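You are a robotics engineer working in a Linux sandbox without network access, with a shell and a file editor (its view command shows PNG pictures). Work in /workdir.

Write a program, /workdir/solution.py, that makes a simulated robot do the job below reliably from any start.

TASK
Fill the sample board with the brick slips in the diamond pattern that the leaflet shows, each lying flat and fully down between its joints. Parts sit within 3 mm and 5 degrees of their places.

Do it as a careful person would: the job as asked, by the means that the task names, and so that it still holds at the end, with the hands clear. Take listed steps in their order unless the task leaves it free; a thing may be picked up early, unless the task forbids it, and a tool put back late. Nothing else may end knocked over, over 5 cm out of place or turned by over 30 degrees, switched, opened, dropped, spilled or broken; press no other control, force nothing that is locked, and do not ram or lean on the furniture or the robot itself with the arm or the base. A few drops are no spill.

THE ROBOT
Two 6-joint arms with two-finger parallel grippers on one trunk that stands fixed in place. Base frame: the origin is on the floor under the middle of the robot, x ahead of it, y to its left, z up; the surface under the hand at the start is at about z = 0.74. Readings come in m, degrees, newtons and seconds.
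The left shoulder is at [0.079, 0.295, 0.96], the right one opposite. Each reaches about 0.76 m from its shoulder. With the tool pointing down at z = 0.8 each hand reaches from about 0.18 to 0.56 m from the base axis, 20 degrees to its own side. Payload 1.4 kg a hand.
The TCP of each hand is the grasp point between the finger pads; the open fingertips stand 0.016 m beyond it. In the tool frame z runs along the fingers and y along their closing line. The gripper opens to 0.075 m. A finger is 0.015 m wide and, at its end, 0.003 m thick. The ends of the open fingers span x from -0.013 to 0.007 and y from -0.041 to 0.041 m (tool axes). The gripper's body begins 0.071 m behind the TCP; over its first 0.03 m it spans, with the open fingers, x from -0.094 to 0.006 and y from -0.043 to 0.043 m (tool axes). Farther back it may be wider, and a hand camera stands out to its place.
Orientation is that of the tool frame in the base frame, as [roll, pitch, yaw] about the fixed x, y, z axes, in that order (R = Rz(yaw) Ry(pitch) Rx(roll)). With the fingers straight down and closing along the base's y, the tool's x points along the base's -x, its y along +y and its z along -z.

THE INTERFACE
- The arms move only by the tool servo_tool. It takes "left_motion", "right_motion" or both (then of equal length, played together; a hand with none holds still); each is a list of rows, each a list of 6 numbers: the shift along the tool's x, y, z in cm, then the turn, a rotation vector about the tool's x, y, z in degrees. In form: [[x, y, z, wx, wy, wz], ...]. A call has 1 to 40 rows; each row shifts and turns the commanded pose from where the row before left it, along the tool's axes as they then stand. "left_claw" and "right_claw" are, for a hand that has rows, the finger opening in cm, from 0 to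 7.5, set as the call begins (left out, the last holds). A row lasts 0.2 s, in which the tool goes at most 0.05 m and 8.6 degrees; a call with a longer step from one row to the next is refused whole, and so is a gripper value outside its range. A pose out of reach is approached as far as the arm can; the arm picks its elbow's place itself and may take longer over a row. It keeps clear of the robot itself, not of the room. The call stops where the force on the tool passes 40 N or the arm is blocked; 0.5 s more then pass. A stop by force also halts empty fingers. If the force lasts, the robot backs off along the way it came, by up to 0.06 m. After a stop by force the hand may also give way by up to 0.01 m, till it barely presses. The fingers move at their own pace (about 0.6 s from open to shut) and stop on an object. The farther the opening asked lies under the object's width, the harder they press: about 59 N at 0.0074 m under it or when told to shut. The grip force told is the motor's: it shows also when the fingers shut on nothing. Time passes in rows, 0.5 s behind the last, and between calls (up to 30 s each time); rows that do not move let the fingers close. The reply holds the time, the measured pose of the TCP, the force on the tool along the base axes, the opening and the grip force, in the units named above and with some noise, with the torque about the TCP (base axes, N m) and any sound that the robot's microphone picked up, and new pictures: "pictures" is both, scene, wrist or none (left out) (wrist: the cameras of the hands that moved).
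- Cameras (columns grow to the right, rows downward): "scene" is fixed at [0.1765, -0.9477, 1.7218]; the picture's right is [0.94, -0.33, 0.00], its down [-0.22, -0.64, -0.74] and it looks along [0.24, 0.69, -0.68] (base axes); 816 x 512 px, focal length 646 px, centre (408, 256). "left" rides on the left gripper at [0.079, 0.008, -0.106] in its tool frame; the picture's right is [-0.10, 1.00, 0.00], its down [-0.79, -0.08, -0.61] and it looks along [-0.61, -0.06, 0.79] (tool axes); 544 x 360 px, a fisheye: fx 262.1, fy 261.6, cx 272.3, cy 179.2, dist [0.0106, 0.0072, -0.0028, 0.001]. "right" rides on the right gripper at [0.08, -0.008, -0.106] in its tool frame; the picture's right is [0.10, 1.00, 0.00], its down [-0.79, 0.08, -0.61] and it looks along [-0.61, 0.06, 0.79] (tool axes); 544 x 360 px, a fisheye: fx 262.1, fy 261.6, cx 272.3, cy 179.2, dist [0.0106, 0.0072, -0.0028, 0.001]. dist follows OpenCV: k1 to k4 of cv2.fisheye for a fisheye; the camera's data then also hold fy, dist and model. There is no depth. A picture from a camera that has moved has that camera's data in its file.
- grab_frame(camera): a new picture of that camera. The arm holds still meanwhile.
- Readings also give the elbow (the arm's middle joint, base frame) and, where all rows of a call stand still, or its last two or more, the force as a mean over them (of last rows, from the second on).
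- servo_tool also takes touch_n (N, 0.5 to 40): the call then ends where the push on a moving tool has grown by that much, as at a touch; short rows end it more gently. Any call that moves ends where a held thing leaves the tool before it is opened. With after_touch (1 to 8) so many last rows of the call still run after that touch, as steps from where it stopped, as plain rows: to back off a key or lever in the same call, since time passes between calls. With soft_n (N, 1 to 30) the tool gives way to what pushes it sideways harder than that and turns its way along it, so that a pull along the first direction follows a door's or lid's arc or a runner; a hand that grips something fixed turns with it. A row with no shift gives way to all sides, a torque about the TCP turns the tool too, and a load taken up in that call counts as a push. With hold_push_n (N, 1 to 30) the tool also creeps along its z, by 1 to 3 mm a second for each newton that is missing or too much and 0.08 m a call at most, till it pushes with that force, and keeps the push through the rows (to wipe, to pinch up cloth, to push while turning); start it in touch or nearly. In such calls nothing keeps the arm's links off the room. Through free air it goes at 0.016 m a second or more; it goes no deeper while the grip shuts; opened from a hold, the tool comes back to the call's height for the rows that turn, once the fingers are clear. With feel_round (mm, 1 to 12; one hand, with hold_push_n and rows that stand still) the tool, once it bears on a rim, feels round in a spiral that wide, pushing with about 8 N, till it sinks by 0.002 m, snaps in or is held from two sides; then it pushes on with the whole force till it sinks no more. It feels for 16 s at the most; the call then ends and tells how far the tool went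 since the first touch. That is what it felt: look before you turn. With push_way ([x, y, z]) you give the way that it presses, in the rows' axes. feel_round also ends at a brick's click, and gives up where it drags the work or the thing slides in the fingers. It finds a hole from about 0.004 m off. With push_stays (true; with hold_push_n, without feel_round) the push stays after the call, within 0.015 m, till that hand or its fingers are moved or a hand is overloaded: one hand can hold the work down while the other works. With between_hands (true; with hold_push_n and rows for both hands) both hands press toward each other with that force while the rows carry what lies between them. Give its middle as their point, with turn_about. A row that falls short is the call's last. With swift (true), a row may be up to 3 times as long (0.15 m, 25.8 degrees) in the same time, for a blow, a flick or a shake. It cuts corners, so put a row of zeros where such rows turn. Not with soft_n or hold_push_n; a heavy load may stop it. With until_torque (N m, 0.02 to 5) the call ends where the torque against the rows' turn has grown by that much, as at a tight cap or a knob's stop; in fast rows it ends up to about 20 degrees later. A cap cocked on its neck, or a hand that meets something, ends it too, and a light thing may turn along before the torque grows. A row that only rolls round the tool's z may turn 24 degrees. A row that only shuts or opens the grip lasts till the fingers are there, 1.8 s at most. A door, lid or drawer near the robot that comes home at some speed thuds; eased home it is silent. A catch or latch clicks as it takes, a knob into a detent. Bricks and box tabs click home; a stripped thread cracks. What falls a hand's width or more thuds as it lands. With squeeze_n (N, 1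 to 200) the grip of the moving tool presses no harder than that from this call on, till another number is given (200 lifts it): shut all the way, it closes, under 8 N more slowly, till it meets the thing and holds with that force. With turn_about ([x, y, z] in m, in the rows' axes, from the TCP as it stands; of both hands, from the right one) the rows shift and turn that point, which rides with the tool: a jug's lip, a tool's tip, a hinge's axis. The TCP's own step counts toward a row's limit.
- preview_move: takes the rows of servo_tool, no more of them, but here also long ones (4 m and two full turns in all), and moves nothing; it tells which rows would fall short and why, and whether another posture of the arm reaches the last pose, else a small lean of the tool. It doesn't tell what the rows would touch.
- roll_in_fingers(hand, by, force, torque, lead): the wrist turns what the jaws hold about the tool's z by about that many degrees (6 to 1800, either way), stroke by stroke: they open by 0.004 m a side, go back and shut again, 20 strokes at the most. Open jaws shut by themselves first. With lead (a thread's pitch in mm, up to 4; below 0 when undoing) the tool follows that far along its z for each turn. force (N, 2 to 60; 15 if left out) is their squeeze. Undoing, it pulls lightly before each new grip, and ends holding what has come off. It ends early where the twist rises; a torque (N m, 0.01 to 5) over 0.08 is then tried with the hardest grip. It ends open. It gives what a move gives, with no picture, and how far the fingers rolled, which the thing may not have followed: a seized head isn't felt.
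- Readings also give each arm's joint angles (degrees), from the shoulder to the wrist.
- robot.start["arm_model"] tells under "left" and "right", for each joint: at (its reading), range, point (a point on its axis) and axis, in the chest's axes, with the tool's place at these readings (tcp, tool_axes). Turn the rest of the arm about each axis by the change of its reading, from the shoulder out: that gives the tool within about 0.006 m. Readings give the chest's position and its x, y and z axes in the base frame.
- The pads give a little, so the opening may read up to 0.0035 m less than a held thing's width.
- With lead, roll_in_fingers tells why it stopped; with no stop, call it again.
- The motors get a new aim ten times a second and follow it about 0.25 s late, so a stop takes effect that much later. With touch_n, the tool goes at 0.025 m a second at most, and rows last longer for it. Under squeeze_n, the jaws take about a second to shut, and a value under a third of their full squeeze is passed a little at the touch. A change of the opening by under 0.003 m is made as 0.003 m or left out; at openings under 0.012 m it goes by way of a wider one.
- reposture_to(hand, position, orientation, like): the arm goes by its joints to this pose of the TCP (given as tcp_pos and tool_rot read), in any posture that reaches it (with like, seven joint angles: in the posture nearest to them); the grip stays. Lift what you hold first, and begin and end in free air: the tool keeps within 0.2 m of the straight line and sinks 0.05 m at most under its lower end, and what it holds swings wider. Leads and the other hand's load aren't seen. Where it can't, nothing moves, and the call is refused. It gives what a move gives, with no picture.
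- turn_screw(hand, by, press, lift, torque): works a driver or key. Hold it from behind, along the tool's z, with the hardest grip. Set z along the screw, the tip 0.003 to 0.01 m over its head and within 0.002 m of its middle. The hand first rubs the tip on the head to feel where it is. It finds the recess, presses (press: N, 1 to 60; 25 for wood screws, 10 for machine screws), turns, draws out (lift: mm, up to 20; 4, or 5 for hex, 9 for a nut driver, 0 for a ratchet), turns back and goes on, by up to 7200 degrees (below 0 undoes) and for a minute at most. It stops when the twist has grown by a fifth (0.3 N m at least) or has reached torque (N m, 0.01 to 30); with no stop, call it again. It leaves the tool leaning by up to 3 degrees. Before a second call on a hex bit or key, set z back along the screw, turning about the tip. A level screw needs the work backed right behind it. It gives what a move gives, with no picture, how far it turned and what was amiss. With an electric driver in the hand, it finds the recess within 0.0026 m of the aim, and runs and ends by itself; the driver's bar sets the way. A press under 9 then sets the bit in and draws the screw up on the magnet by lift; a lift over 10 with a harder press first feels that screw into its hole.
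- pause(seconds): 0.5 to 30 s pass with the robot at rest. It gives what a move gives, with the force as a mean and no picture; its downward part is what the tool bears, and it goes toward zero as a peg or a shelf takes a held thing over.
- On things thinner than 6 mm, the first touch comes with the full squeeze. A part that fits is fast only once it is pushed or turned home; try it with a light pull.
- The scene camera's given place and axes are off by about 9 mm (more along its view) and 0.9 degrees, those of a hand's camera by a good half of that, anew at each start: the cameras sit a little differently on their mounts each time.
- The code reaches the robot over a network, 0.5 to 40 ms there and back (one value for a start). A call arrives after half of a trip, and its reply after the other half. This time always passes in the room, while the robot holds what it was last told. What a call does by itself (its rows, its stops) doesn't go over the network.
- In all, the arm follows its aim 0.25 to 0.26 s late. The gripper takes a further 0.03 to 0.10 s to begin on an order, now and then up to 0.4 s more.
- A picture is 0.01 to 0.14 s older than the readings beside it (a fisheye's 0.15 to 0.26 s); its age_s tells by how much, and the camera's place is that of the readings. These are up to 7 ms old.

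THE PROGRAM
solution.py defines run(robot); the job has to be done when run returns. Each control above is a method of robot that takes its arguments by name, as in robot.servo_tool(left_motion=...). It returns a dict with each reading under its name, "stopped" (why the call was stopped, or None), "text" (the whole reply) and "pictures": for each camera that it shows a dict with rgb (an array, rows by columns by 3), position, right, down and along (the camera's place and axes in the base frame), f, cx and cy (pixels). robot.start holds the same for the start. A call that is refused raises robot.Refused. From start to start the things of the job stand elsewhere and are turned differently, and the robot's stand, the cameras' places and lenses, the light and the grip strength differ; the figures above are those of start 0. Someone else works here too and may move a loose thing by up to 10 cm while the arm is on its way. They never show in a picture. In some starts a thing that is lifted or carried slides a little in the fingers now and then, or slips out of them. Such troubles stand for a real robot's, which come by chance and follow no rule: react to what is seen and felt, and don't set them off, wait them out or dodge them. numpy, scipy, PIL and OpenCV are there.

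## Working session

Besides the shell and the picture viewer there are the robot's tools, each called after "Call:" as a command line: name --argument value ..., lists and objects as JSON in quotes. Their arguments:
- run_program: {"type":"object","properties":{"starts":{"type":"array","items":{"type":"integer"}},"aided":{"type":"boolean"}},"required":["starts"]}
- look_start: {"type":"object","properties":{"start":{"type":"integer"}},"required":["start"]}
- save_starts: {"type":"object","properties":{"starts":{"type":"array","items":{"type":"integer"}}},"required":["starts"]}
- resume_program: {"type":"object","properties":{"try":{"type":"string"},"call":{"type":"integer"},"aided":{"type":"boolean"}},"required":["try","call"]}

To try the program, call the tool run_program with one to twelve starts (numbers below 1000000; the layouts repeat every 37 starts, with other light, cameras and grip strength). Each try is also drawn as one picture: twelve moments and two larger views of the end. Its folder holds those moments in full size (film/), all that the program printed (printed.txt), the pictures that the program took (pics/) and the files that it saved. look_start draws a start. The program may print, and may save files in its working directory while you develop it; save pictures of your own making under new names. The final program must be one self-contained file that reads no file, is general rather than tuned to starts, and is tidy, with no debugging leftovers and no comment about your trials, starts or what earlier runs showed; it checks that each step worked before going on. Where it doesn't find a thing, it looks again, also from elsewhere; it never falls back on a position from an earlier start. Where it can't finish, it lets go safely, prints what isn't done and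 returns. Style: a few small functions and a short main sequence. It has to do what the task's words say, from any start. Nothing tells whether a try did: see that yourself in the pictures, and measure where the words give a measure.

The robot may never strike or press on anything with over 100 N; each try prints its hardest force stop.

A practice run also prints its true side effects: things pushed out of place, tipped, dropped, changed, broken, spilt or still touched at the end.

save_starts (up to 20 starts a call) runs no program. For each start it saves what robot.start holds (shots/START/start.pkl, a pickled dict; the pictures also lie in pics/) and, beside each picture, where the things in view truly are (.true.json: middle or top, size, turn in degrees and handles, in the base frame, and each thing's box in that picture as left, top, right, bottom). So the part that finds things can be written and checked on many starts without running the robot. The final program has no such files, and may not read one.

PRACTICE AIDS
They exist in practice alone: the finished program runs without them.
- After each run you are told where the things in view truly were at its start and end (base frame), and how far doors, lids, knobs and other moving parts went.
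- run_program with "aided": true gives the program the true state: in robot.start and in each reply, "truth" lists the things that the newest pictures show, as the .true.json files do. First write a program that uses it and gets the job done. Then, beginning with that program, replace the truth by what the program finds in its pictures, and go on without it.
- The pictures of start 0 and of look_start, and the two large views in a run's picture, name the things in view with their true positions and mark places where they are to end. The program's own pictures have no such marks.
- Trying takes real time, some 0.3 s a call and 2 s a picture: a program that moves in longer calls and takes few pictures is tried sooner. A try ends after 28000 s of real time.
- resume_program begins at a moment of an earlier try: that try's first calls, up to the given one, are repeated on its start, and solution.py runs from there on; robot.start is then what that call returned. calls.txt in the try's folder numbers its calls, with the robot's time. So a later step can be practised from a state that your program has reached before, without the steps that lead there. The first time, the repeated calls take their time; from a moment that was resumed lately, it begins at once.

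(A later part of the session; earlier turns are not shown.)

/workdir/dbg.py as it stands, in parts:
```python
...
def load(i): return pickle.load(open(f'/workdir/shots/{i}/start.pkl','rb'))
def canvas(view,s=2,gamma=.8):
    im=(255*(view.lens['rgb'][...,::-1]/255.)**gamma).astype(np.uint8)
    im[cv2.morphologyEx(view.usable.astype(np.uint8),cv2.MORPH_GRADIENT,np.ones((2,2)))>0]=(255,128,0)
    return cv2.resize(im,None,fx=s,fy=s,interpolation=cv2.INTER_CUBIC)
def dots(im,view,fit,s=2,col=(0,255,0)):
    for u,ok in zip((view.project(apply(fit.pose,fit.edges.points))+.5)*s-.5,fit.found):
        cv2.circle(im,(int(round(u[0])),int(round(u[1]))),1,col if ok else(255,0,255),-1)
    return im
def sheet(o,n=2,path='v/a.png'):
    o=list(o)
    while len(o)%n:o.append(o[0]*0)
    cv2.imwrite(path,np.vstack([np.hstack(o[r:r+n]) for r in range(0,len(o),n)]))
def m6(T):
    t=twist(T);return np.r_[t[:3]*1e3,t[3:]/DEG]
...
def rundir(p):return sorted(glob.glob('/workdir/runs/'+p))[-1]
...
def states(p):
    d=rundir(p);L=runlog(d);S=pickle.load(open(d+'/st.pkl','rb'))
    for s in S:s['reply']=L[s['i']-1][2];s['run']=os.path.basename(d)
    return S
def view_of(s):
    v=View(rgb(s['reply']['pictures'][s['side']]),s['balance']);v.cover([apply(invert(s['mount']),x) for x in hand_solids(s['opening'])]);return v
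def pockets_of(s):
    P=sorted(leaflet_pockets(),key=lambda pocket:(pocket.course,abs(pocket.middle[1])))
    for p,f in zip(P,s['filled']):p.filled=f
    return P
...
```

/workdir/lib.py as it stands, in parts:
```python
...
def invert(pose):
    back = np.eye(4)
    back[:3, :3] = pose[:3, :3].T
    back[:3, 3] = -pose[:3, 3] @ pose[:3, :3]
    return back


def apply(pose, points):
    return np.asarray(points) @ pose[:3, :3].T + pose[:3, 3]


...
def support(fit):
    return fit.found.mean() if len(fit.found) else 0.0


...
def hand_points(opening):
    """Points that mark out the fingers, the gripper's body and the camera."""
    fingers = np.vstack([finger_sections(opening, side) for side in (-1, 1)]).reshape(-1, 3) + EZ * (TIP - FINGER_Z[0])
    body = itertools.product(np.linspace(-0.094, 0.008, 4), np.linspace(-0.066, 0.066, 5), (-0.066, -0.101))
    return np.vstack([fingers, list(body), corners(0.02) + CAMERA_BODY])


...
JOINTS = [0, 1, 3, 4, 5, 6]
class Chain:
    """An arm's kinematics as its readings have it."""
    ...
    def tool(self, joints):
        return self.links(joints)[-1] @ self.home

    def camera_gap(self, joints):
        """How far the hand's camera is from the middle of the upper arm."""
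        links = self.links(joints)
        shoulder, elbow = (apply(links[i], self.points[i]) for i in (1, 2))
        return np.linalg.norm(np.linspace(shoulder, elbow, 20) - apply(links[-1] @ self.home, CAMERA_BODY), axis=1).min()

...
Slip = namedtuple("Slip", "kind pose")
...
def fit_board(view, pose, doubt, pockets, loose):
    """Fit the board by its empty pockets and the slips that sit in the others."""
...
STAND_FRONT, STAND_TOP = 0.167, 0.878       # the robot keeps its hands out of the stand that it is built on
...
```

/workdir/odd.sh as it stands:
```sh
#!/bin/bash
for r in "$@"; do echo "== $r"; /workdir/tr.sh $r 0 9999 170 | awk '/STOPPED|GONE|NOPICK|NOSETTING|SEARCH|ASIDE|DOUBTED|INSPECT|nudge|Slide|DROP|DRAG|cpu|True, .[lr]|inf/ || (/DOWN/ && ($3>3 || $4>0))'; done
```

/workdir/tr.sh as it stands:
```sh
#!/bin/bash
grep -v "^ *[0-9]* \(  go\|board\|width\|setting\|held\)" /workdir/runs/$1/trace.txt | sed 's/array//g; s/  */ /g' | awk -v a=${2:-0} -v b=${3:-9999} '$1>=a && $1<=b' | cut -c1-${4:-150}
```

Call:
run_program --starts '[81,46,37,54]' --aided true

```text
start 81: the program ran to its end; ended at 1483 s after 627 calls; force stops 0; side effects: none; picture: runs/020_start81/film.png
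truly, at the start (base frame, m): red brick slip middle [0.504, -0.213, 0.75], turned -105.0 degrees; yellow brick slip middle [0.297, 0.458, 0.75], turned -81.0 degrees; red brick slip middle [0.184, -0.353, 0.75], turned -107.0 degrees; red half slip middle [0.472, -0.36, 0.75], turned -72.0 degrees; grey brick slip middle [0.283, 0.325, 0.75], turned -97.0 degrees; grey brick slip middle [0.297, -0.2, 0.75], turned -85.0 degrees; red half slip middle [0.543, 0.354, 0.75], turned -94.0 degrees; grey brick slip middle [0.28, -0.359, 0.75], turned -92.0 degrees; grey brick slip middle [0.377, -0.197, 0.75], turned -88.0 degrees; red half slip middle [0.363, -0.313, 0.75], turned -92.0 degrees; grey brick slip middle [0.442, 0.303, 0.75], turned -86.0 degrees; grey brick slip middle [0.198, -0.211, 0.75], turned -84.0 degrees; red half slip middle [0.431, 0.406, 0.75], turned -105.0 degrees; red brick slip middle [0.36, 0.331, 0.75], turned -92.0 degrees; yellow brick slip middle [0.198, 0.301, 0.75], turned -80.0 degrees; red brick slip middle [0.182, 0.474, 0.75], turned -68.0 degrees
truly, at the end (base frame, m): red brick slip middle [0.444, -0.06, 0.762], turned 90.0 degrees; yellow brick slip middle [0.446, 0.05, 0.762], turned -90.0 degrees; red brick slip middle [0.206, -0.06, 0.762], turned -90.0 degrees; red half slip middle [0.384, -0.087, 0.762], turned 90.0 degrees; grey brick slip middle [0.386, 0.105, 0.762], turned -90.0 degrees; grey brick slip middle [0.325, 0.16, 0.762], turned -90.0 degrees; red half slip middle [0.385, 0.187, 0.762], turned 90.0 degrees; grey brick slip middle [0.264, -0.004, 0.762], turned 90.0 degrees; grey brick slip middle [0.325, -0.059, 0.762], turned 90.0 degrees; red half slip middle [0.265, 0.188, 0.762], turned 89.0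 degrees; grey brick slip middle [0.384, -0.005, 0.762], turned -90.0 degrees; grey brick slip middle [0.265, 0.106, 0.762], turned 89.0 degrees; red half slip middle [0.264, -0.088, 0.762], turned 90.0 degrees; red brick slip middle [0.446, 0.16, 0.762], turned -90.0 degrees; yellow brick slip middle [0.204, 0.05, 0.762], turned -90.0 degrees; red brick slip middle [0.206, 0.16, 0.762], turned -90.0 degrees
A move was refused: it found no way there; nothing moved
A move was refused: it found no way there; nothing moved
A move was refused: it found no way there; nothing moved

start 46: the program ran to its end; ended at 788 s after 449 calls; force stops 0; side effects: none; picture: runs/020_start46/film.png
truly, at the start (base frame, m): red brick slip middle [0.649, -0.266, 0.75], turned 115.0 degrees; yellow brick slip middle [0.446, 0.43, 0.75], turned -88.0 degrees; red brick slip middle [0.325, -0.432, 0.75], turned -73.0 degrees; red half slip middle [0.603, -0.426, 0.75], turned -87.0 degrees; grey brick slip middle [0.432, 0.294, 0.75], turned -83.0 degrees; grey brick slip middle [0.438, -0.267, 0.75], turned -72.0 degrees; red half slip middle [0.604, 0.419, 0.75], turned -64.0 degrees; grey brick slip middle [0.423, -0.425, 0.75], turned -75.0 degrees; grey brick slip middle [0.544, -0.28, 0.75], turned -79.0 degrees; red half slip middle [0.53, -0.411, 0.75], turned -83.0 degrees; grey brick slip middle [0.607, 0.273, 0.75], turned -107.0 degrees; grey brick slip middle [0.333, -0.274, 0.75], turned -109.0 degrees; red half slip middle [0.527, 0.371, 0.75], turned -88.0 degrees; red brick slip middle [0.517, 0.257, 0.75], turned -89.0 degrees; yellow brick slip middle [0.314, 0.254, 0.75], turned -85.0 degrees; red brick slip middle [0.341, 0.436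, 0.75], turned -84.0 degrees
truly, at the end (base frame, m): red brick slip middle [0.356, 0.111, 0.762], turned -90.0 degrees; yellow brick slip middle [0.596, 0.0, 0.762], turned -90.0 degrees; red brick slip middle [0.596, -0.11, 0.762], turned -90.0 degrees; red half slip middle [0.416, -0.137, 0.762], turned -90.0 degrees; grey brick slip middle [0.535, 0.055, 0.762], turned 90.0 degrees; grey brick slip middle [0.475, -0.109, 0.762], turned -90.0 degrees; red half slip middle [0.415, 0.138, 0.762], turned -90.0 degrees; grey brick slip middle [0.416, -0.054, 0.762], turned 90.0 degrees; grey brick slip middle [0.536, -0.055, 0.762], turned 90.0 degrees; red half slip middle [0.536, -0.138, 0.762], turned -91.0 degrees; grey brick slip middle [0.476, 0.11, 0.762], turned -90.0 degrees; grey brick slip middle [0.415, 0.056, 0.762], turned -90.0 degrees; red half slip middle [0.536, 0.138, 0.762], turned 90.0 degrees; red brick slip middle [0.596, 0.11, 0.762], turned 90.0 degrees; yellow brick slip middle [0.356, 0.0, 0.762], turned -90.0 degrees; red brick slip middle [0.355, -0.11, 0.762], turned 90.0 degrees

start 37: the program ran to its end; ended at 831 s after 423 calls; force stops 0; side effects: none; picture: runs/020_start37/film.png
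truly, at the start (base frame, m): red brick slip middle [0.615, -0.226, 0.75], turned -92.0 degrees; yellow brick slip middle [0.446, 0.476, 0.75], turned -101.0 degrees; red brick slip middle [0.332, -0.382, 0.75], turned -109.0 degrees; red half slip middle [0.604, -0.348, 0.75], turned -94.0 degrees; grey brick slip middle [0.448, 0.336, 0.75], turned -86.0 degrees; grey brick slip middle [0.431, -0.213, 0.75], turned -82.0 degrees; red half slip middle [0.593, 0.447, 0.75], turned -74.0 degrees; grey brick slip middle [0.446, -0.386, 0.75], turned -97.0 degrees; grey brick slip middle [0.515, -0.233, 0.75], turned 84.0 degrees; red half slip middle [0.532, -0.331, 0.75], turned -95.0 degrees; grey brick slip middle [0.649, 0.324, 0.75], turned -95.0 degrees; grey brick slip middle [0.316, -0.223, 0.75], turned -92.0 degrees; red half slip middle [0.522, 0.452, 0.75], turned -92.0 degrees; red brick slip middle [0.557, 0.312, 0.75], turned -92.0 degrees; yellow brick slip middle [0.32, 0.299, 0.75], turned -94.0 degrees; red brick slip middle [0.326, 0.438, 0.75], turned -82.0 degrees
truly, at the end (base frame, m): red brick slip middle [0.356, 0.16, 0.762], turned -90.0 degrees; yellow brick slip middle [0.596, 0.05, 0.762], turned -90.0 degrees; red brick slip middle [0.596, -0.059, 0.762], turned -90.0 degrees; red half slip middle [0.415, 0.188, 0.762], turned -90.0 degrees; grey brick slip middle [0.535, 0.105, 0.762], turned 90.0 degrees; grey brick slip middle [0.476, 0.161, 0.762], turned 90.0 degrees; red half slip middle [0.416, -0.088, 0.762], turned -90.0 degrees; grey brick slip middle [0.476, -0.06, 0.762], turned 90.0 degrees; grey brick slip middle [0.535, -0.005, 0.762], turned 90.0 degrees; red half slip middle [0.535, -0.087, 0.762], turned -89.0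 degrees; grey brick slip middle [0.416, 0.105, 0.762], turned -90.0 degrees; grey brick slip middle [0.415, -0.004, 0.762], turned 90.0 degrees; red half slip middle [0.535, 0.187, 0.762], turned 90.0 degrees; red brick slip middle [0.596, 0.16, 0.762], turned 90.0 degrees; yellow brick slip middle [0.355, 0.05, 0.762], turned -90.0 degrees; red brick slip middle [0.356, -0.061, 0.762], turned -90.0 degrees

start 54: the program ran to its end; ended at 865 s after 504 calls; force stops 3, the hardest at 40 N; side effects: none; picture: runs/020_start54/film.png
truly, at the start (base frame, m): red brick slip middle [0.563, -0.201, 0.75], turned -90.0 degrees; yellow brick slip middle [0.384, 0.448, 0.75], turned -81.0 degrees; red brick slip middle [0.313, -0.385, 0.75], turned -88.0 degrees; red half slip middle [0.576, -0.33, 0.75], turned -69.0 degrees; grey brick slip middle [0.398, 0.321, 0.75], turned -95.0 degrees; grey brick slip middle [0.387, -0.227, 0.75], turned -90.0 degrees; red half slip middle [0.677, 0.417, 0.75], turned -60.0 degrees; grey brick slip middle [0.403, -0.369, 0.75], turned -92.0 degrees; grey brick slip middle [0.462, -0.221, 0.75], turned -82.0 degrees; red half slip middle [0.49, -0.354, 0.75], turned -86.0 degrees; grey brick slip middle [0.569, 0.325, 0.75], turned -95.0 degrees; grey brick slip middle [0.286, -0.228, 0.75], turned -93.0 degrees; red half slip middle [0.53, 0.443, 0.75], turned -96.0 degrees; red brick slip middle [0.479, 0.313, 0.75], turned -89.0 degrees; yellow brick slip middle [0.308, 0.307, 0.75], turned -91.0 degrees; red brick slip middle [0.287, 0.448, 0.75], turned -83.0 degrees
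truly, at the end (base frame, m): red brick slip middle [0.545, -0.06, 0.762], turned -90.0 degrees; yellow brick slip middle [0.546, 0.051, 0.762], turned 90.0 degrees; red brick slip middle [0.304, -0.061, 0.762], turned 90.0 degrees; red half slip middle [0.365, -0.087, 0.762], turned 89.0 degrees; grey brick slip middle [0.426, 0.16, 0.762], turned -90.0 degrees; grey brick slip middle [0.365, -0.004, 0.762], turned 90.0 degrees; red half slip middle [0.366, 0.187, 0.762], turned -90.0 degrees; grey brick slip middle [0.424, -0.06, 0.762], turned 90.0 degrees; grey brick slip middle [0.485, -0.005, 0.762], turned 90.0 degrees; red half slip middle [0.485, -0.088, 0.762], turned 90.0 degrees; grey brick slip middle [0.485, 0.105, 0.762], turned -90.0 degrees; grey brick slip middle [0.366, 0.104, 0.762], turned -90.0 degrees; red half slip middle [0.486, 0.187, 0.762], turned -90.0 degrees; red brick slip middle [0.546, 0.16, 0.762], turned 90.0 degrees; yellow brick slip middle [0.305, 0.049, 0.762], turned -90.0 degrees; red brick slip middle [0.305, 0.16, 0.762], turned -90.0 degrees
```

```bash
cd /workdir; ./odd.sh 020_start81 | grep -v "Slide\|ASIDE" | cut -c1-150 | head -50; ./odd.sh 020_start46 020_start37 020_start54 | cut -c1-150
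```

```text
== 020_start81
239 DOWN 3.180 0
273 DRAG [-13.3 2.1 -0.6 -0.5 -2.7 -0. ] [78.1 1.5 -2.9] [ 65. 0. 0.] [-5.0, 1.1, 8.0]
354 DRAG [-32.3 35.6 -0.3 -7.8 -6.8 1.1] [106.2 30.8 -12.2] [ 60.1 24.9 0. ] [-1.2, -0.1, 0.7]
378 STOPPED None ["left hand out of reach, approached as far as the arm can: row 8 (row 8: the arm would meet the robot's body; short by 0.005 m and 0
381 STOPPED None ["left hand out of reach, approached as far as the arm can: row 1 (row 1: the arm would meet the robot's body; short by 0.006 m and 1
383 STOPPED None ["right hand out of reach, approached as far as the arm can: row 22 (row 22: the arm would meet the robot's body; short by 0.009 m an
389 DRAG [-2.2 -3.8 -0.5 0.5 -0.8 -0.2] [68.4 -2.6 -1.3] [ 65. 0. 0.] [-5.2, 0.2, 9.5]
402 STOPPED None ['right hand out of reach, approached as far as the arm can: row 11 (row 11: the arm would meet the other arm; short by 0.023 m and 0
405 STOPPED None ['right hand out of reach, approached as far as the arm can: row 2 (row 2: the arm would meet the other arm; short by 0.01 m and 0.0 
406 STOPPED None ['right hand out of reach, approached as far as the arm can: row 24 (row 24: the arm would meet the other arm; short by 0.009 m and 0
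418 DOWN 6.129 0
434 DOWN 6.983 1
450 DOWN 6.352 2
465 STOPPED None ["left hand out of reach, approached as far as the arm can: row 1 (row 1: the arm would meet the robot's body; short by 0.009 m and 1
466 STOPPED None ["left hand out of reach, approached as far as the arm can: row 5 (row 5: the arm would meet the robot's body; short by 0.009 m and 1
468 SEARCH
511 DRAG [-12.2 -2.9 -0.2 0.9 -2.6 0.2] [69.3 4.6 -3. ] [ 58. 0. 0.] [-4.6, -1.2, 7.8]
540 CHOSE nudge 0.250 [ 4.7 0.6 -0. ]
544 DRAG [-29.7 4. 6.8 -0.1 -7. 0.7] [40.3 13.1 -6.8] [12.6 1.7 -0. ] [-2.0, -2.7, 0.7]
547 CHOSE nudge 0.278 [ 0.7 -0.3 -0. ]
550 CHOSE nudge 0.250 [ 0.9 -0.6 -0. ]
554 DRAG [-20.8 -3. 6.3 0.4 -5.2 -0.7] [ 25.4 -16.1 -6.3] [ 7.4 -5.3 -0. ] [-2.2, 2.9, 4.7]
563 DRAG [-9.6 1.7 -1.3 -0.2 -2.8 -0.5] [ 68. -19.8 -2.9] [ 60.1 -24.9 0. ] [-3.8, 0.5, 6.9]
589 CHOSE nudge 0.250 [ 4.5 0.7 -0. ]
593 DRAG [-27.3 -1.7 6.7 -0.5 -7.3 -0.7] [39.7 0.7 -6.7] [12.4 1.9 -0. ] [-1.4, 1.2, 0.5]
596 CHOSE nudge 0.500 [ 3.9 0.7 -0. ]
599 CHOSE nudge 0.537 [ 4.4 0.2 -0. ]
602 CHOSE nudge 0.340 [ 4.5 0.8 -0. ]
606 DRAG [-31.8 4.1 4.8 -1.4 -7.2 0. ] [44.5 1.3 -4.8] [12.4 2.2 -0. ] [-1.8, -0.4, -0.5]
609 CHOSE nudge 0.537 [ 3.6 0.7 -0. ]
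613 DRAG [-23.7 -4.3 3.8 0.5 -5.5 -0.2] [34. -0.5 -8.8] [11.4 2.1 -0. ] [-2.4, -0.7, 3.1]
616 INSPECT
628 cpu 219.487
== 020_start46
 7 STOPPED None ['right hand out of reach, approached as far as the arm can: row 16 (row 16: joint 4 at its end (1 is at the shoulder); short by 0.003
 41 STOPPED stopped in row 33 (left hand): the held thing left the tool; the commanded pose is now the measured one []
357 DOWN 8.950 0
366 DOWN -0.296 1
438 INSPECT
450 cpu 73.181
== 020_start37
215 ASIDE
265 CHOSE grey 3 5.297 ('Slide', False, 'left', ([173. , 274.8, -13.8, -0.1, 0.4, 83.7]))
265 ASIDE
268 CHOSE grey 3 5.297 ('Slide', False, 'left', ([175. , 272.9, -13. , -0.4, -0.4, 85. ]))
273 DRAG [-4. 8.1 0.3 -1.8 -1. -0.2] [-67.4 28.7 -3.7] [-60.1 24.9 0. ] [4.5, -1.8, 5.6]
412 INSPECT
424 cpu 95.958
== 020_start54
 76 DOWN 9.150 0
 81 STOPPED stopped in row 2 (right hand): the force on the tool passed its limit at 40 N (the readings are from after the stop); the commanded pose i
 83 STOPPED stopped in row 4 (right hand): the force on the tool passed its limit at 40 N (the readings are from after the stop); the commanded pose i
 84 STOPPED stopped in row 3 (right hand): the force on the tool passed its limit at 40 N (the readings are from after the stop); the commanded pose i
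 84 DOWN 16.171 1
 86 DOWN 9.165 2
 99 ASIDE
122 DOWN 5.392 0
131 DOWN 6.137 1
140 DOWN 6.046 2
351 ASIDE
491 INSPECT
505 cpu 84.475
```

```bash
cd /workdir && cat > an24.py <<'E'
from dbg import *
import sys
np.set_printoptions(precision=0,suppress=True,linewidth=200)
run,side,a,b=sys.argv[1],sys.argv[2],int(sys.argv[3]),int(sys.argv[4])
L=pickle.load(open(rundir(run)+'/log.pkl','rb'));ch=Chain(L[0][2],side)
for i in range(a,b+1):
    n,k,r=L[i-1]
    if side+'_tcp_pos' in r and (side+'_motion' in k or k.get('hand')==side):
        j=np.radians(r[side+'_joint angles'])[JOINTS];T=ch.tool(j);P=apply(T,hand_points(r[side+'_grip_width']))
        print(i,n[:5],len(k.get(side+'_motion',[])),np.array(r[side+'_tcp_pos'])*1e3,np.array(r[side+'_tool_rot']),np.degrees(j),'gap',round(1e3*np.maximum(P[:,0]-STAND_FRONT,P[:,2]-STAND_TOP).min()),round(1e3*ch.camera_gap(j)),round(r[side+'_grip_width']*1e3),np.array(r[side+'_ft_force']),'REACH'*('reach' in r['text']),'STOP'*bool(r['stopped']))
    elif 'refused' in r:print(i,n,r.get('refused'))
E
python an24.py 020_start81 left 349 384; ./tr.sh 020_start81 344 384 130
```

```text
350 servo 5 [194. 300. 828.] [-169.  -11.  145.] [  4.   6. 140.  49.  86. -30.] gap 16 94 0 [ 1. -0. -0.]  
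351 servo 4 [197. 299. 799.] [-169.  -10.  145.] [  4.  12. 143.  40.  86. -31.] gap 4 101 0 [ 1. -1.  0.]  
352 servo 3 [193. 298. 790.] [-169.  -10.  144.] [  5.  13. 144.  37.  86. -31.] gap 0 102 0 [0. 1. 0.]  
353 servo 3 [195. 300. 789.] [-169.  -10.  145.] [  4.  14. 144.  37.  86. -31.] gap 3 104 0 [-0. -0.  0.]  
354 servo 28 [302. 332. 766.] [-176.   -3.  144.] [ -2.  26. 128.  30.  88. -38.] gap 44 197 0 [-1. -0.  1.]  
355 servo 8 [299. 331. 814.] [-176.   -3.  144.] [ -2.  18. 126.  42.  88. -38.] gap 42 180 0 [-0. -1. -1.]  
356 servo 10 [293. 291. 875.] [179. -15.  96.] [ 21.   6. 128.  53. 103. -62.] gap 61 208 0 [ 2. -0. -0.]  
358 servo 7 [241. 320. 814.] [-180.    1.  109.] [  5.  -3. 149.  34.  89. -66.] gap 8 173 66 [ 1. -0. -0.]  
360 servo 4 [238. 318. 794.] [-179.    2.  110.] [  6.   1. 151.  28.  88. -64.] gap 6 174 66 [1. 1. 2.]  
361 servo 3 [240. 318. 786.] [-180.    2.  110.] [  5.   4. 151.  25.  88. -65.] gap 8 178 66 [-1. -1.  1.]  
362 servo 3 [239. 318. 783.] [-180.    2.  110.] [  5.   4. 152.  24.  88. -65.] gap 7 179 66 [0. 1. 0.]  
363 servo 5 [240. 317. 761.] [-179.    2.  110.] [  5.  10. 153.  16.  88. -65.] gap 8 189 66 [-0. -0.  1.]  
364 servo 3 [240. 317. 761.] [-179.    2.  110.] [  6.  10. 153.  16.  88. -64.] gap 8 188 50 [ 1. -0.  1.]  
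365 servo 8 [237. 315. 808.] [-179.    2.  110.] [  6.  -2. 149.  33.  88. -64.] gap 6 170 50 [-1.  1. -3.]  
367 servo 16 [204.  45. 826.] [-159.    1.   96.] [ 55.  31. 104.  55.  72. -32.] gap 6 205 50 [-2.  2. -2.]  
369 servo 4 [205.  50. 810.] [-158.   -1.   96.] [ 54.  34. 105.  53.  72. -32.] gap 5 208 50 [-0.  0. -1.]  
370 servo 3 [203.  50. 807.] [-158.   -0.   96.] [ 54.  34. 106.  52.  71. -32.] gap 4 209 50 [ 2. -1. -2.]  
371 servo 3 [202.  50. 804.] [-158.   -0.   96.] [ 54.  34. 106.  52.  72. -32.] gap 4 210 50 [-1.  1. -2.]  
373 servo 3 [204.  50. 800.] [-158.   -0.   96.] [ 54.  34. 106.  51.  71. -32.] gap 5 211 50 [-1.  0. -1.]  
374 servo 3 [204.  48. 797.] [-158.    0.   96.] [ 54.  35. 106.  50.  71. -32.] gap 5 214 50 [-1.  2. -2.]  
375 servo 3 [203.  49. 798.] [-158.   -0.   96.] [ 54.  35. 106.  51.  71. -32.] gap 4 213 50 [ 1.  1. -2.]  
376 servo 5 [203.  48. 792.] [-158.   -0.   96.] [ 54.  36. 106.  50.  71. -32.] gap -1 215 50 [ 1. -0.  4.]  
377 servo 3 [200.  48. 793.] [-157.   -0.   96.] [ 54.  36. 106.  50.  70. -31.] gap -2 213 56 [ 1. -1.  3.]  
378 servo 9 [198.  50. 840.] [-157.   -1.   96.] [ 54.  30. 103.  59.  70. -32.] gap -4 195 56 [ 1. -1. -1.] REACH 
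380 reposture_to it found no way there; nothing moved
381 servo 21 [199.  50. 840.] [-157.   -1.   96.] [ 54.  30. 103.  59.  70. -32.] gap -3 196 56 [-0.  0. -0.] REACH 
382 reposture_to it found no way there; nothing moved
346 CHECK half 3 0.138 4 1.000 False 0.654 0.018
346 CHOSE yellow 4 7.273 ('Slide', False, 'left', ([-129.5, 251.8, -12.1, 0.1, 0.6, 99.5]))
346 ASIDE
349 scan 3 [('yellow', -131, 254, -11, 0, 0, 99)]
349 CHOSE yellow 4 7.246 ('Slide', False, 'left', ([-130.9, 254.1, -11. , 0. , 0. , 99.3]))
354 DRAG [-32.3 35.6 -0.3 -7.8 -6.8 1.1] [106.2 30.8 -12.2] [ 60.1 24.9 0. ] [-1.2, -0.1, 0.7]
357 scan 3 [('yellow', -83, 269, -12, 0, 0, 104)]
357 CHOSE yellow 4 3.102 ('Carry', False, 'left', ([-82.9, 269.2, -12.2, 0.2, 0.2, 104. ]))
359 scan 3 [('yellow', -83, 269, -13, 0, 0, 104)]
359 CHOSE yellow 4 3.102 ('Carry', False, 'left', ([-83. , 269.2, -13.4, 0. , 0.1, 104.3]))
375 off [-0. 4.7 12.1 0. -0.1 0. ]
376 DOWN 0.551 0
378 STOPPED None ["left hand out of reach, approached as far as the arm can: row 8 (row 8: the arm would meet the robot's body; sh
379 CHECK yellow 4 0.000 4 0.983 False 0.135 0.415
379 CHOSE red 4 6.454 ('Slide', False, 'right', ([-140.2, -404.2, -11.4, -0.2, 0.1, 73.2]))
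379 ASIDE
381 STOPPED None ["left hand out of reach, approached as far as the arm can: row 1 (row 1: the arm would meet the robot's body; sh
383 STOPPED None ["right hand out of reach, approached as far as the arm can: row 22 (row 22: the arm would meet the robot's body;
```

```bash
cd /workdir && python - <<'E'
from dbg import *
np.set_printoptions(precision=1,suppress=True,linewidth=200)
L=pickle.load(open(rundir('020_start81')+'/log.pkl','rb'))
for i in (378,381,383,465,466):
    n,k,r=L[i-1];print(i,[l[:400] for l in r['text'].split('\n') if 'reach' in l or 'stop' in l],r['t'])
    print(np.array([v for a,v in k.items() if 'motion' in a][0])[:5])
E
python an24.py 020_start81 left 384 472;python an24.py 020_start81 right 382 386
```

```text
378 ["left hand out of reach, approached as far as the arm can: row 8 (row 8: the arm would meet the robot's body; short by 0.005 m and 0.0 degrees)"] 673.1
[[-0.2 -0.3 -0.5  0.2 -0.4 -0. ]
 [-0.2 -0.3 -0.5  0.2 -0.4 -0. ]
 [ 0.  -0.3 -0.7 -0.  -0.  -0. ]
 [ 0.  -0.3 -0.7 -0.  -0.  -0. ]
 [ 0.  -0.3 -0.8 -0.  -0.   0. ]]
381 ["left hand out of reach, approached as far as the arm can: row 1 (row 1: the arm would meet the robot's body; short by 0.006 m and 1.0 degrees)"] 685.6
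[[ 0.2  0.1  0.4  0.4  0.8 -0.3]
 [-0.1  0.8 -0.6 -0.  -0.  -0. ]
 [ 1.4  2.  -1.6 -1.3 -2.4 -2.6]
 [ 1.5  2.  -1.5 -1.4 -2.2 -2.7]
 [ 1.5  2.4 -1.7 -1.5 -2.1 -2.8]]
383 ["right hand out of reach, approached as far as the arm can: row 22 (row 22: the arm would meet the robot's body; short by 0.009 m and 5.0 degrees)"] 691.0
[[ 0.   0.   0.   0.   0.   0. ]
 [ 0.   0.   0.   0.   0.   0. ]
 [ 0.   0.8  0.8 -0.8 -0.4  6. ]
 [ 0.   0.8  0.8 -0.8 -0.3  6. ]
 [ 0.2  0.8  0.8 -0.9 -0.1  5.9]]
465 ["left hand out of reach, approached as far as the arm can: row 1 (row 1: the arm would meet the robot's body; short by 0.009 m and 1.0 degrees)"] 1044.9
[[-0.9 -0.2  0.3  0.4 -0.2  1. ]
 [-0.9 -0.2  0.3  0.4 -0.2  1. ]
 [-0.9 -0.2  0.3  0.4 -0.2  1. ]
 [-0.9 -0.3  0.3  0.4 -0.2  1. ]
 [-0.9 -0.3  0.3  0.4 -0.2  1. ]]
466 ["left hand out of reach, approached as far as the arm can: row 5 (row 5: the arm would meet the robot's body; short by 0.009 m and 1.0 degrees)"] 1046.5
[[-0.6 -0.6  0.4  0.5  0.4  0.9]
 [-0.6 -0.7  0.4  0.5  0.4  0.9]
 [-0.6 -0.7  0.5  0.5  0.4  0.9]
 [-0.6 -0.7  0.5  0.5  0.4  0.9]
 [-0.5 -0.7  0.5  0.5  0.4  0.9]]
464 reposture_to it found no way there; nothing moved
465 servo 40 [200.  47. 845.] [-157.    0.   96.] [ 54.  30. 103.  60.  70. -32.] gap 24 196 0 [ 1. -0.  0.] REACH 
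466 servo 35 [175.  25. 841.] [-156.   -0.   93.] [ 60.  32. 100.  60.  69. -30.] gap -1 199 0 [-1.  2.  0.] REACH 
467 repos 0 [175.  25. 841.] [-156.   -0.   93.] [ 60.  32. 100.  60.  69. -30.] gap -1 199 0 [-1. -0.  0.]  
469 servo 9 [211.  90. 863.] [-179.  -16.   96.] [ 61.  26. 105.  64.  95. -22.] gap 24 164 0 [ 1. -2. -1.]  
471 servo 9 [210. 270. 863.] [180. -16.  96.] [ 37.  -4. 142.  53. 102. -46.] gap 22 134 0 [ 1. -2.  0.]  
382 reposture_to it found no way there; nothing moved
383 servo 23 [ 199. -396.  851.] [-179.  -16.   96.] [-50.   8. 133.  54.  82.  33.] gap 12 124 0 [0. 0. 0.] REACH 
384 repos 0 [ 199. -396.  851.] [-179.  -16.   96.] [-50.   8. 133.  54.  82.  33.] gap 12 124 0 [1. 0. 0.]  
386 servo 21 [ 180. -356.  828.] [ 162.  -19. -153.] [-15.  16. 134.  55.  89. -39.] gap 0 125 0 [-1.  0.  1.]  
```

```bash
cd /workdir && ./tr.sh 020_start81 400 470 130 | grep -v "STOPPED"; grep -E "^ *4(0[5-9]|1[0-9]|5[0-4]) (setting|held|board)" runs/020_start81/trace.txt | cut -c1-150; python an24.py 020_start81 right 405 420; ./tr.sh 020_start81 528 620 120 | grep -v "DRAG\|ASIDE\|nudge"
```

```text
416 off [ 128.1 6.1 24.3 2.5 1.3 0.6]
418 DOWN 6.129 0
432 off [ 129.3 7.4 22.8 2.4 1.1 0.6]
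434 DOWN 6.983 1
448 off [ 129.9 7.3 20.4 2.3 1.2 0.8]
450 DOWN 6.352 2
456 scan 1 []
458 scan 1 []
460 scan 1 []
462 scan 1 []
462 CHOSE red 4 8.445 ('Slide', False, 'left', ([-147.5, 426.2, -11.5, 0.2, 0.4, 112.1]))
462 ASIDE
468 scan 0 []
468 SEARCH
470 scan 0 []
411 held False 1.000 71 [ 0.   0.  -0.  -0.2 -0.  -0.1]
411 board 0.981 54 [ 0.4 -0.3 -0.6 -0.2  0.  -0.3]
453 board 0.368 19 [ 1.4 -1.1 -1.4 -0.1 -0.1  0.1]
405 servo 16 [ 220. -188.  816.] [163.   0. -89.] [ 37.  16. 130.  49.  80. -55.] gap 21 183 50 [ 0. -1. -3.] REACH 
406 servo 27 [ 220. -188.  810.] [163.   0. -89.] [ 37.  16. 131.  47.  80. -55.] gap 15 184 50 [-0. -1. -2.] REACH 
407 servo 30 [ 220. -188.  808.] [163.   0. -89.] [ 37.  17. 131.  46.  80. -55.] gap 12 184 50 [-0. -1. -1.]  
408 servo 29 [ 221. -188.  808.] [163.   0. -89.] [ 37.  16. 131.  46.  80. -55.] gap 12 185 50 [-1. -2. -2.]  
409 servo 29 [ 220. -188.  808.] [163.   0. -89.] [ 37.  16. 131.  46.  80. -55.] gap 12 184 50 [-1. -1. -1.]  
410 servo 29 [ 219. -187.  808.] [163.   0. -89.] [ 37.  16. 131.  46.  80. -55.] gap 13 184 50 [-0.  0. -1.]  
412 servo 29 [ 220. -189.  805.] [163.   0. -89.] [ 37.  17. 131.  46.  80. -56.] gap 9 185 50 [-1. -2. -2.]  
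413 servo 31 [ 221. -188.  802.] [163.   0. -89.] [ 37.  17. 131.  45.  80. -55.] gap 8 186 50 [-1. -1. -1.]  
414 servo 29 [ 220. -189.  804.] [163.   0. -89.] [ 37.  17. 131.  45.  80. -55.] gap 9 185 50 [-1. -2. -1.]  
415 servo 31 [ 221. -188.  803.] [163.   0. -89.] [ 37.  17. 131.  45.  80. -56.] gap 8 186 50 [-0. -1. -2.]  
416 servo 29 [ 221. -188.  804.] [163.   0. -89.] [ 37.  17. 131.  45.  80. -55.] gap 9 185 50 [ 0. -1. -2.]  
417 servo 40 [ 236. -222.  801.] [164.   1. -89.] [ 28.  16. 133.  45.  82. -64.] gap 23 200 50 [-1.  0. -1.]  
418 servo 11 [ 222. -188.  792.] [163.   0. -89.] [ 37.  20. 132.  43.  80. -55.] gap 10 190 50 [-2. -1. -1.]  
419 servo 29 [ 223. -189.  820.] [163.   1. -89.] [ 36.  15. 130.  49.  80. -56.] gap 24 184 50 [-0. -1. -1.]  
534 off [-0.5 -4.2 12.6 -0. -0. 0.1]
535 DOWN -1.306 0
538 CHECK red 4 -0.110 4 1.000 True 3.237 12.916
540 CHECK red 4 -0.110 4 0.981 True 3.409 10.306
540 scan 2 [('red', -125, -111, 6, 10, 9, 89)]
547 CHECK red 4 -0.110 4 1.000 True 1.549 10.166
547 scan 2 [('red', -121, -110, 6, 8, 9, 90)]
550 CHECK red 4 -0.110 4 0.892 True 0.836 9.061
550 scan 2 [('red', -121, -109, 5, 10, 10, 90)]
557 CHECK red 4 -0.110 4 0.966 False 1.137 0.454
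557 scan 1 []
557 CHOSE red 4 8.145 ('Slide', False, 'left', ([-140.5, 422.1, -10.8, 0.2, -0.6, 110.9]))
559 scan 1 [('red', -146, 425, -12, 0, 0, 112)]
559 CHOSE red 4 8.214 ('Slide', False, 'left', ([-145.9, 424.6, -12.1, -0. , 0.1, 111.7]))
566 scan 1 [('red', -103, 409, -12, 0, 0, 110)]
566 CHOSE red 4 4.589 ('Carry', False, 'left', ([-102.7, 409.1, -12. , 0. , 0.1, 110.1]))
568 scan 1 [('red', -105, 410, -12, 0, 0, 110)]
568 CHOSE red 4 4.820 ('Carry', False, 'left', ([-105. , 410.1, -12.5, 0.3, -0.1, 110.4]))
583 off [-0.5 4.8 12.3 0.2 -0. -0.1]
584 DOWN -1.168 0
587 CHECK red 4 0.110 4 0.922 True 2.406 14.598
589 CHECK red 4 0.110 4 0.800 True 3.420 9.348
589 scan 1 [('red', -124, 109, 7, 9, 9, 90)]
596 CHECK red 4 0.110 4 1.000 True 2.453 10.140
596 scan 1 [('red', -124, 109, 7, 9, 10, 90)]
599 CHECK red 4 0.110 4 0.932 True 3.469 10.693
599 scan 1 [('red', -124, 110, 6, 5, 8, 89)]
602 CHECK red 4 0.110 4 0.986 True 3.037 11.885
602 scan 1 [('red', -125, 109, 6, 11, 11, 90)]
609 CHECK red 4 0.110 4 1.000 True 2.119 10.146
609 scan 1 [('red', -124, 109, 7, 9, 9, 90)]
616 CHECK red 4 0.110 4 0.970 False 0.649 0.463
616 scan 0 []
616 INSPECT
618 CHECK yellow 0 0.000 4 0.939 False 0.327 0.503
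618 CHECK red 0 0.110 4 0.957 False 0.232 0.152
618 CHECK grey 1 0.055 4 1.000 False 0.176 -0.122
618 CHECK half 1 0.138 4 0.865 False 0.362 -0.052
618 CHECK grey 2 0.110 4 0.938 True 2.620 0.836
620 CHECK red 0 -0.110 4 0.971 False 0.309 0.251
620 CHECK grey 1 -0.055 4 1.000 False 0.423 0.166
620 CHECK half 1 -0.137 3 1.000 False 0.363 0.077
620 CHECK grey 3 0.055 4 0.841 True 0.953 2.628
```

```bash
cd /workdir && grep -E "^ *(6[5-9]|7[0-9]|8[0-9]|9[0-9]|10[0-9]|11[0-9]|12[0-9]|13[0-9]|14[0-6]) (setting|held|board|off|DOWN|CHECK|CHOSE|scan|width)" runs/020_start54/trace.txt | sed 's/array//g; s/  */ /g' | cut -c1-140; python an24.py 020_start54 right 74 90;python an24.py 020_start54 left 74 90
```

```text
 66 held False 0.841 69 [ 0.2 0.2 -0.1 1. -1. -0. ]
 66 board 0.410 373 [13.5 -7.8 10.4 0.7 -2.1 0.5]
 70 held False 0.829 70 [ 0. 0.1 0.1 0.3 -0. -0.1]
 70 board 0.705 353 [ 3.9 5.2 -1.7 -0.2 0.3 0.2]
 75 off [ 1.2 -1.7 12.9 -0.5 -0.2 -0.1]
 76 DOWN 9.150 0
 78 held False 0.826 69 [-0.1 0. -0. 0.1 0.4 -0.1]
 78 board 0.296 375 [ 7.5 -2.9 0.4 0.7 0.1 1. ]
 82 held False 0.895 57 [ 0.2 -0.1 -0.3 -0.8 0.3 0. ]
 82 board 0.706 340 [ 1.8 1.7 -1.3 -0.6 1.4 -0.1]
 83 off [ 6.1 -11.3 13.6 -1.8 -0.7 0.3]
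 84 DOWN 16.171 1
 85 held False 0.824 68 [-0.4 -0.1 0.1 0.2 0.2 0. ]
 85 board 0.713 335 [ 8.4 4.7 6.3 0.5 -1.4 0.4]
 86 held False 0.884 69 [ 0.2 0. -0.1 -0.4 0.1 0. ]
 86 board 0.739 337 [-0.2 0. -0.4 -0.2 0.2 0.2]
 86 off [ 8.6 -16.4 9.9 -2.5 -0.5 0. ]
 86 DOWN 9.165 2
 88 board 0.601 366 [-1.1 -1.5 -0.9 -0.2 0.1 0.1]
 88 CHECK red 0 -0.110 0 0.245 True 11.640 3.153
 91 board 0.652 132 [ 1.3 -0.6 2.9 -0.1 -0.2 0.1]
 91 scan 14 [('grey', -142, -295, -13, 0, 0, 86)]
 93 board 0.566 99 [-2. 0.4 -0.5 -0.2 -0.3 0.1]
 93 scan 14 [('grey', -41, -295, -14, 0, 0, 90), ('grey', -143, -296, -14, 0, 0, 87)]
 95 board 0.508 63 [-3. 0.9 -1.7 0.1 -0. 0.1]
 95 scan 14 [('half', 150, -396, -13, 0, 0, 110), ('grey', 35, -289, -14, 0, 0, 99), ('grey', -41, -296, -14, 0, 0, 90), ('red', -112, -454,
 97 board 0.000 9 [ 0. -0. -0. 0. 0. 0.]
 97 scan 14 [('red', -132, -455, -12, 0, 1, 93), ('grey', -161, -297, -12, 0, 0, 87), ('grey', -58, -296, -14, 0, 0, 89), ('grey', 18, -290,
 97 CHOSE red 0 0.700 ('Carry', False, 'right', ([-132.5, -454.9, -11.7, 0.1, 0.6, 92.9]))
 99 board 0.000 0 [-0. -0. 0. 0. 0. 0.]
 99 scan 14 []
101 board 0.000 1 [-0. -0. 0. 0. 0. 0.]
101 scan 14 [('half', 70, -407, -10, 0, 0, 95), ('grey', -17, -421, -11, 0, 0, 89), ('half', 158, -381, -11, 0, 0, 112), ('red', 108, -259, 
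101 CHOSE red 0 0.218 ('Carry', False, 'right', ([ 108.5, -258.6, -12. , -0.1, -0.2, 118.6]))
103 board 0.591 22 [-1.5 -4.2 -0.1 -0.5 0. -1. ]
103 scan 14 [('red', 101, -268, -13, 0, 0, 118), ('grey', 36, -281, -13, 0, 1, 98), ('grey', -39, -289, -13, 0, 0, 89)]
103 CHOSE red 0 0.305 ('Carry', False, 'right', ([ 101.2, -267.9, -13.3, -0. , 0.3, 118.4]))
105 board 0.815 27 [-3.2 0.3 -0.8 -0.1 0.4 0.1]
105 scan 15 [('red', 100, -275, -15, 0, 0, 118), ('red', -113, -453, -13, 0, 0, 92), ('grey', 36, -288, -14, 0, 0, 98), ('grey', -40, -295, 
105 CHOSE red 0 0.307 ('Carry', False, 'right', ([ 100.2, -275.4, -14.8, 0.1, 0.1, 118.3]))
110 width 0.050 51.800
112 held True 1.000 59 [-0.5 -0. -6.2 0.5 0.4 0. ]
112 board 0.815 27 [-2.2 0.5 -0.3 -0. 0.3 0.1]
112 setting [ 0. 0. 0. -0. 0. -0.] [ -0.4 0. 20.1 -178.5 -0.1 -19.4]
114 held False 0.983 59 [-0.1 -0.1 -0.2 0.1 -0.2 0. ]
114 board 0.649 248 [-2.9 -1.2 -1.2 -0.7 -0.4 0.6]
118 held False 0.983 59 [-0.1 -0.1 0. -0.1 -0. 0.1]
118 board 0.533 274 [ 0.4 -0.2 -1.7 -0. 0.2 -0. ]
121 off [-0.4 -0.3 12.8 -0. 0. -0.1]
122 DOWN 5.392 0
124 held False 1.000 59 [ 0. 0.1 0.1 0.5 0.1 -0.1]
124 board 0.595 264 [ 0.1 0.7 0.4 -0.2 -0.3 0.1]
128 held False 1.000 59 [-0.1 0. -0.2 -0.1 0.1 -0. ]
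128 board 0.524 275 [ 0.6 0.9 -0.9 -0.2 -0.2 0.1]
130 off [-0. 0.2 13. -0.2 0. -0. ]
131 DOWN 6.137 1
133 held False 0.949 59 [ 0. 0.1 0.3 -0. -0.2 0. ]
133 board 0.572 264 [ 0.5 -0.3 0.4 -0.4 -0.2 0.1]
137 held False 0.881 59 [ 0. -0. -0. -0.2 -0.2 0. ]
137 board 0.562 272 [ 0.9 0.9 -0. -0. 0.1 0. ]
139 off [ 0. -0.3 13.8 -0.2 -0. 0. ]
140 DOWN 6.046 2
143 board 0.627 209 [-1. 0.4 0.7 -0.1 -0.3 0.2]
143 CHECK red 0 -0.110 4 0.971 True 3.105 8.491
145 board 0.701 147 [ 2.7 -0.1 1.2 0.1 -0.4 -0.4]
145 CHECK red 0 -0.110 4 0.817 True 5.891 11.640
145 scan 15 [('red', 120, -114, 7, 8, -6, 89)]
145 CHOSE red 0 -2.805 ('Carry', False, 'right', ([ 119.8, -113.6, 6.7, 8.3, -6.1, 88.9]))
74 servo 4 [549. -50. 798.] [-174.   14.  -89.] [ 28.  70.  36.  62.  80. -61.] gap 305 293 50 [5. 2. 5.]  
75 servo 4 [551. -48. 797.] [-174.   14.  -89.] [ 28.  71.  35.  63.  80. -61.] gap 307 292 50 [-6. -4.  3.]  
76 servo 6 [550. -49. 795.] [-174.   14.  -89.] [ 28.  71.  35.  62.  80. -61.] gap 307 293 50 [2. 0. 9.]  
77 servo 7 [552. -45. 813.] [-173.   15.  -89.] [ 28.  70.  33.  64.  80. -61.] gap 306 287 50 [-6. -3. -1.]  
79 servo 4 [550. -48. 798.] [-174.   14.  -89.] [ 28.  71.  34.  64.  80. -61.] gap 306 289 50 [-12.  -6.   2.]  
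80 servo 3 [548. -49. 799.] [-174.   14.  -90.] [ 28.  70.  35.  63.  80. -61.] gap 305 291 50 [-30. -14.   1.]  
81 servo 3 [543. -51. 790.] [-176.   14.  -90.] [ 28.  71.  36.  63.  80. -61.] gap 302 290 50 [ 3.  1. -2.]  STOP
83 servo 4 [544. -52. 795.] [-176.   13.  -90.] [ 28.  71.  34.  65.  80. -61.] gap 303 286 50 [3. 2. 2.]  STOP
84 servo 7 [547. -49. 800.] [-175.   14.  -90.] [ 28.  71.  34.  64.  80. -61.] gap 305 287 50 [0. 1. 1.]  STOP
87 servo 3 [546. -50. 798.] [-175.   14.  -90.] [ 28.  71.  34.  64.  80. -61.] gap 304 287 57 [-2. -1. -1.]  
89 repos 0 [546. -50. 796.] [-175.   14.  -90.] [ 28.  71.  34.  64.  80. -61.] gap 304 287 57 [1. 1. 1.]  
90 servo 31 [ 534. -107.  875.] [173. -18.  92.] [ 12.  45.  71.  53.  74. 103.] gap 289 351 50 [ 4.  1. -2.]  
```

```bash
cd /workdir && grep -E "(first|board)" runs/020_start54/trace.txt | sed 's/array//g; s/  */ /g' | awk '$1<200{printf "%s:%s/%s ", $1,$3,$4} END{print ""}'; cat > an25.py <<'E'
from dbg import *
import sys
np.set_printoptions(precision=1,suppress=True,linewidth=200)
o=[];cache={}
for a in sys.argv[1:]:
    p,i=a.split(':');S=cache.setdefault(p,states(p))
    s=[s for s in S if s['i']==int(i)][0];v=view_of(s);P=pockets_of(s)
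    F=fit_board(v,invert(s['cam0']),s['doubt'],P,[Slip(*x) for x in s['loose']]);im=dots(canvas(v,1.7),v,F,1.7);cv2.putText(im,a,(5,25),0,.8,(0,255,255),2);o.append(im)
    print(a,s['side'],support(F),np.degrees(s['errors'][:6]),s['errors'][6:9]*1e3,np.degrees(s['errors'][9:12]),m6(s['board']),[t for t in s['reply'].get('truth',[]) if 'board' in t['name'] or 'leaf' in t['name']])
sheet(o,2)
E
python an25.py 020_start54:66 020_start54:70 020_start54:82 020_start54:118
```

```text
6:True/0.977 8:0.903/298 10:0.925/227 12:0.852/27 14:0.667/15 16:0.000/0 20:True/0.973 22:0.888/294 24:0.913/264 26:0.944/36 28:1.000/12 30:0.000/7 32:0.000/0 39:0.000/0 41:0.865/304 45:0.782/312 54:0.833/312 57:0.000/2 64:0.000/2 66:0.410/373 70:0.705/353 78:0.296/375 82:0.706/340 85:0.713/335 86:0.739/337 88:0.601/366 91:0.652/132 93:0.566/99 95:0.508/63 97:0.000/9 99:0.000/0 101:0.000/1 103:0.591/22 105:0.815/27 112:0.815/27 114:0.649/248 118:0.533/274 124:0.595/264 128:0.524/275 133:0.572/264 137:0.562/272 143:0.627/209 145:0.701/147 147:0.657/464 154:0.679/392 156:0.700/397 160:0.691/395 166:0.717/470 169:0.794/68 176:0.694/36 178:0.792/269 182:0.766/273 188:0.849/279 191:0.000/0 198:0.000/0 
020_start54:66 right 0.3724137931034483 [ 0.1  0.2  1.2  6.  -0.1  1. ] [-0.4 -0.4 -0.4] [-0.7 -0.2 -0.1] [402.8  50.  763.2  -0.2  -0.   -1.7] []
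020_start54:70 right 0.6182669789227166 [ 0.1  1.6 -0.3  5.9 -0.1  0.5] [ 1.3  2.8 -2.5] [-0.7 -0.2 -0.2] [407.   56.2 759.   -0.2  -0.1  -1. ] []
020_start54:82 right 0.6476426799007444 [ 1.4  2.5 -3.7  7.7 -0.1 -0. ] [ 3.1  2.2 -0.4] [-0.6 -0.2 -0.3] [403.2  67.6 762.4  -0.1  -0.1   0.6] []
020_start54:118 right 0.49185667752442996 [ 6.3  3.6 -5.9  9.9  0.1  0.2] [2.9 1.6 0.2] [-0.7 -0.2 -0.2] [373.2  97.9 768.5  -0.4  -0.3   5.8] []
```

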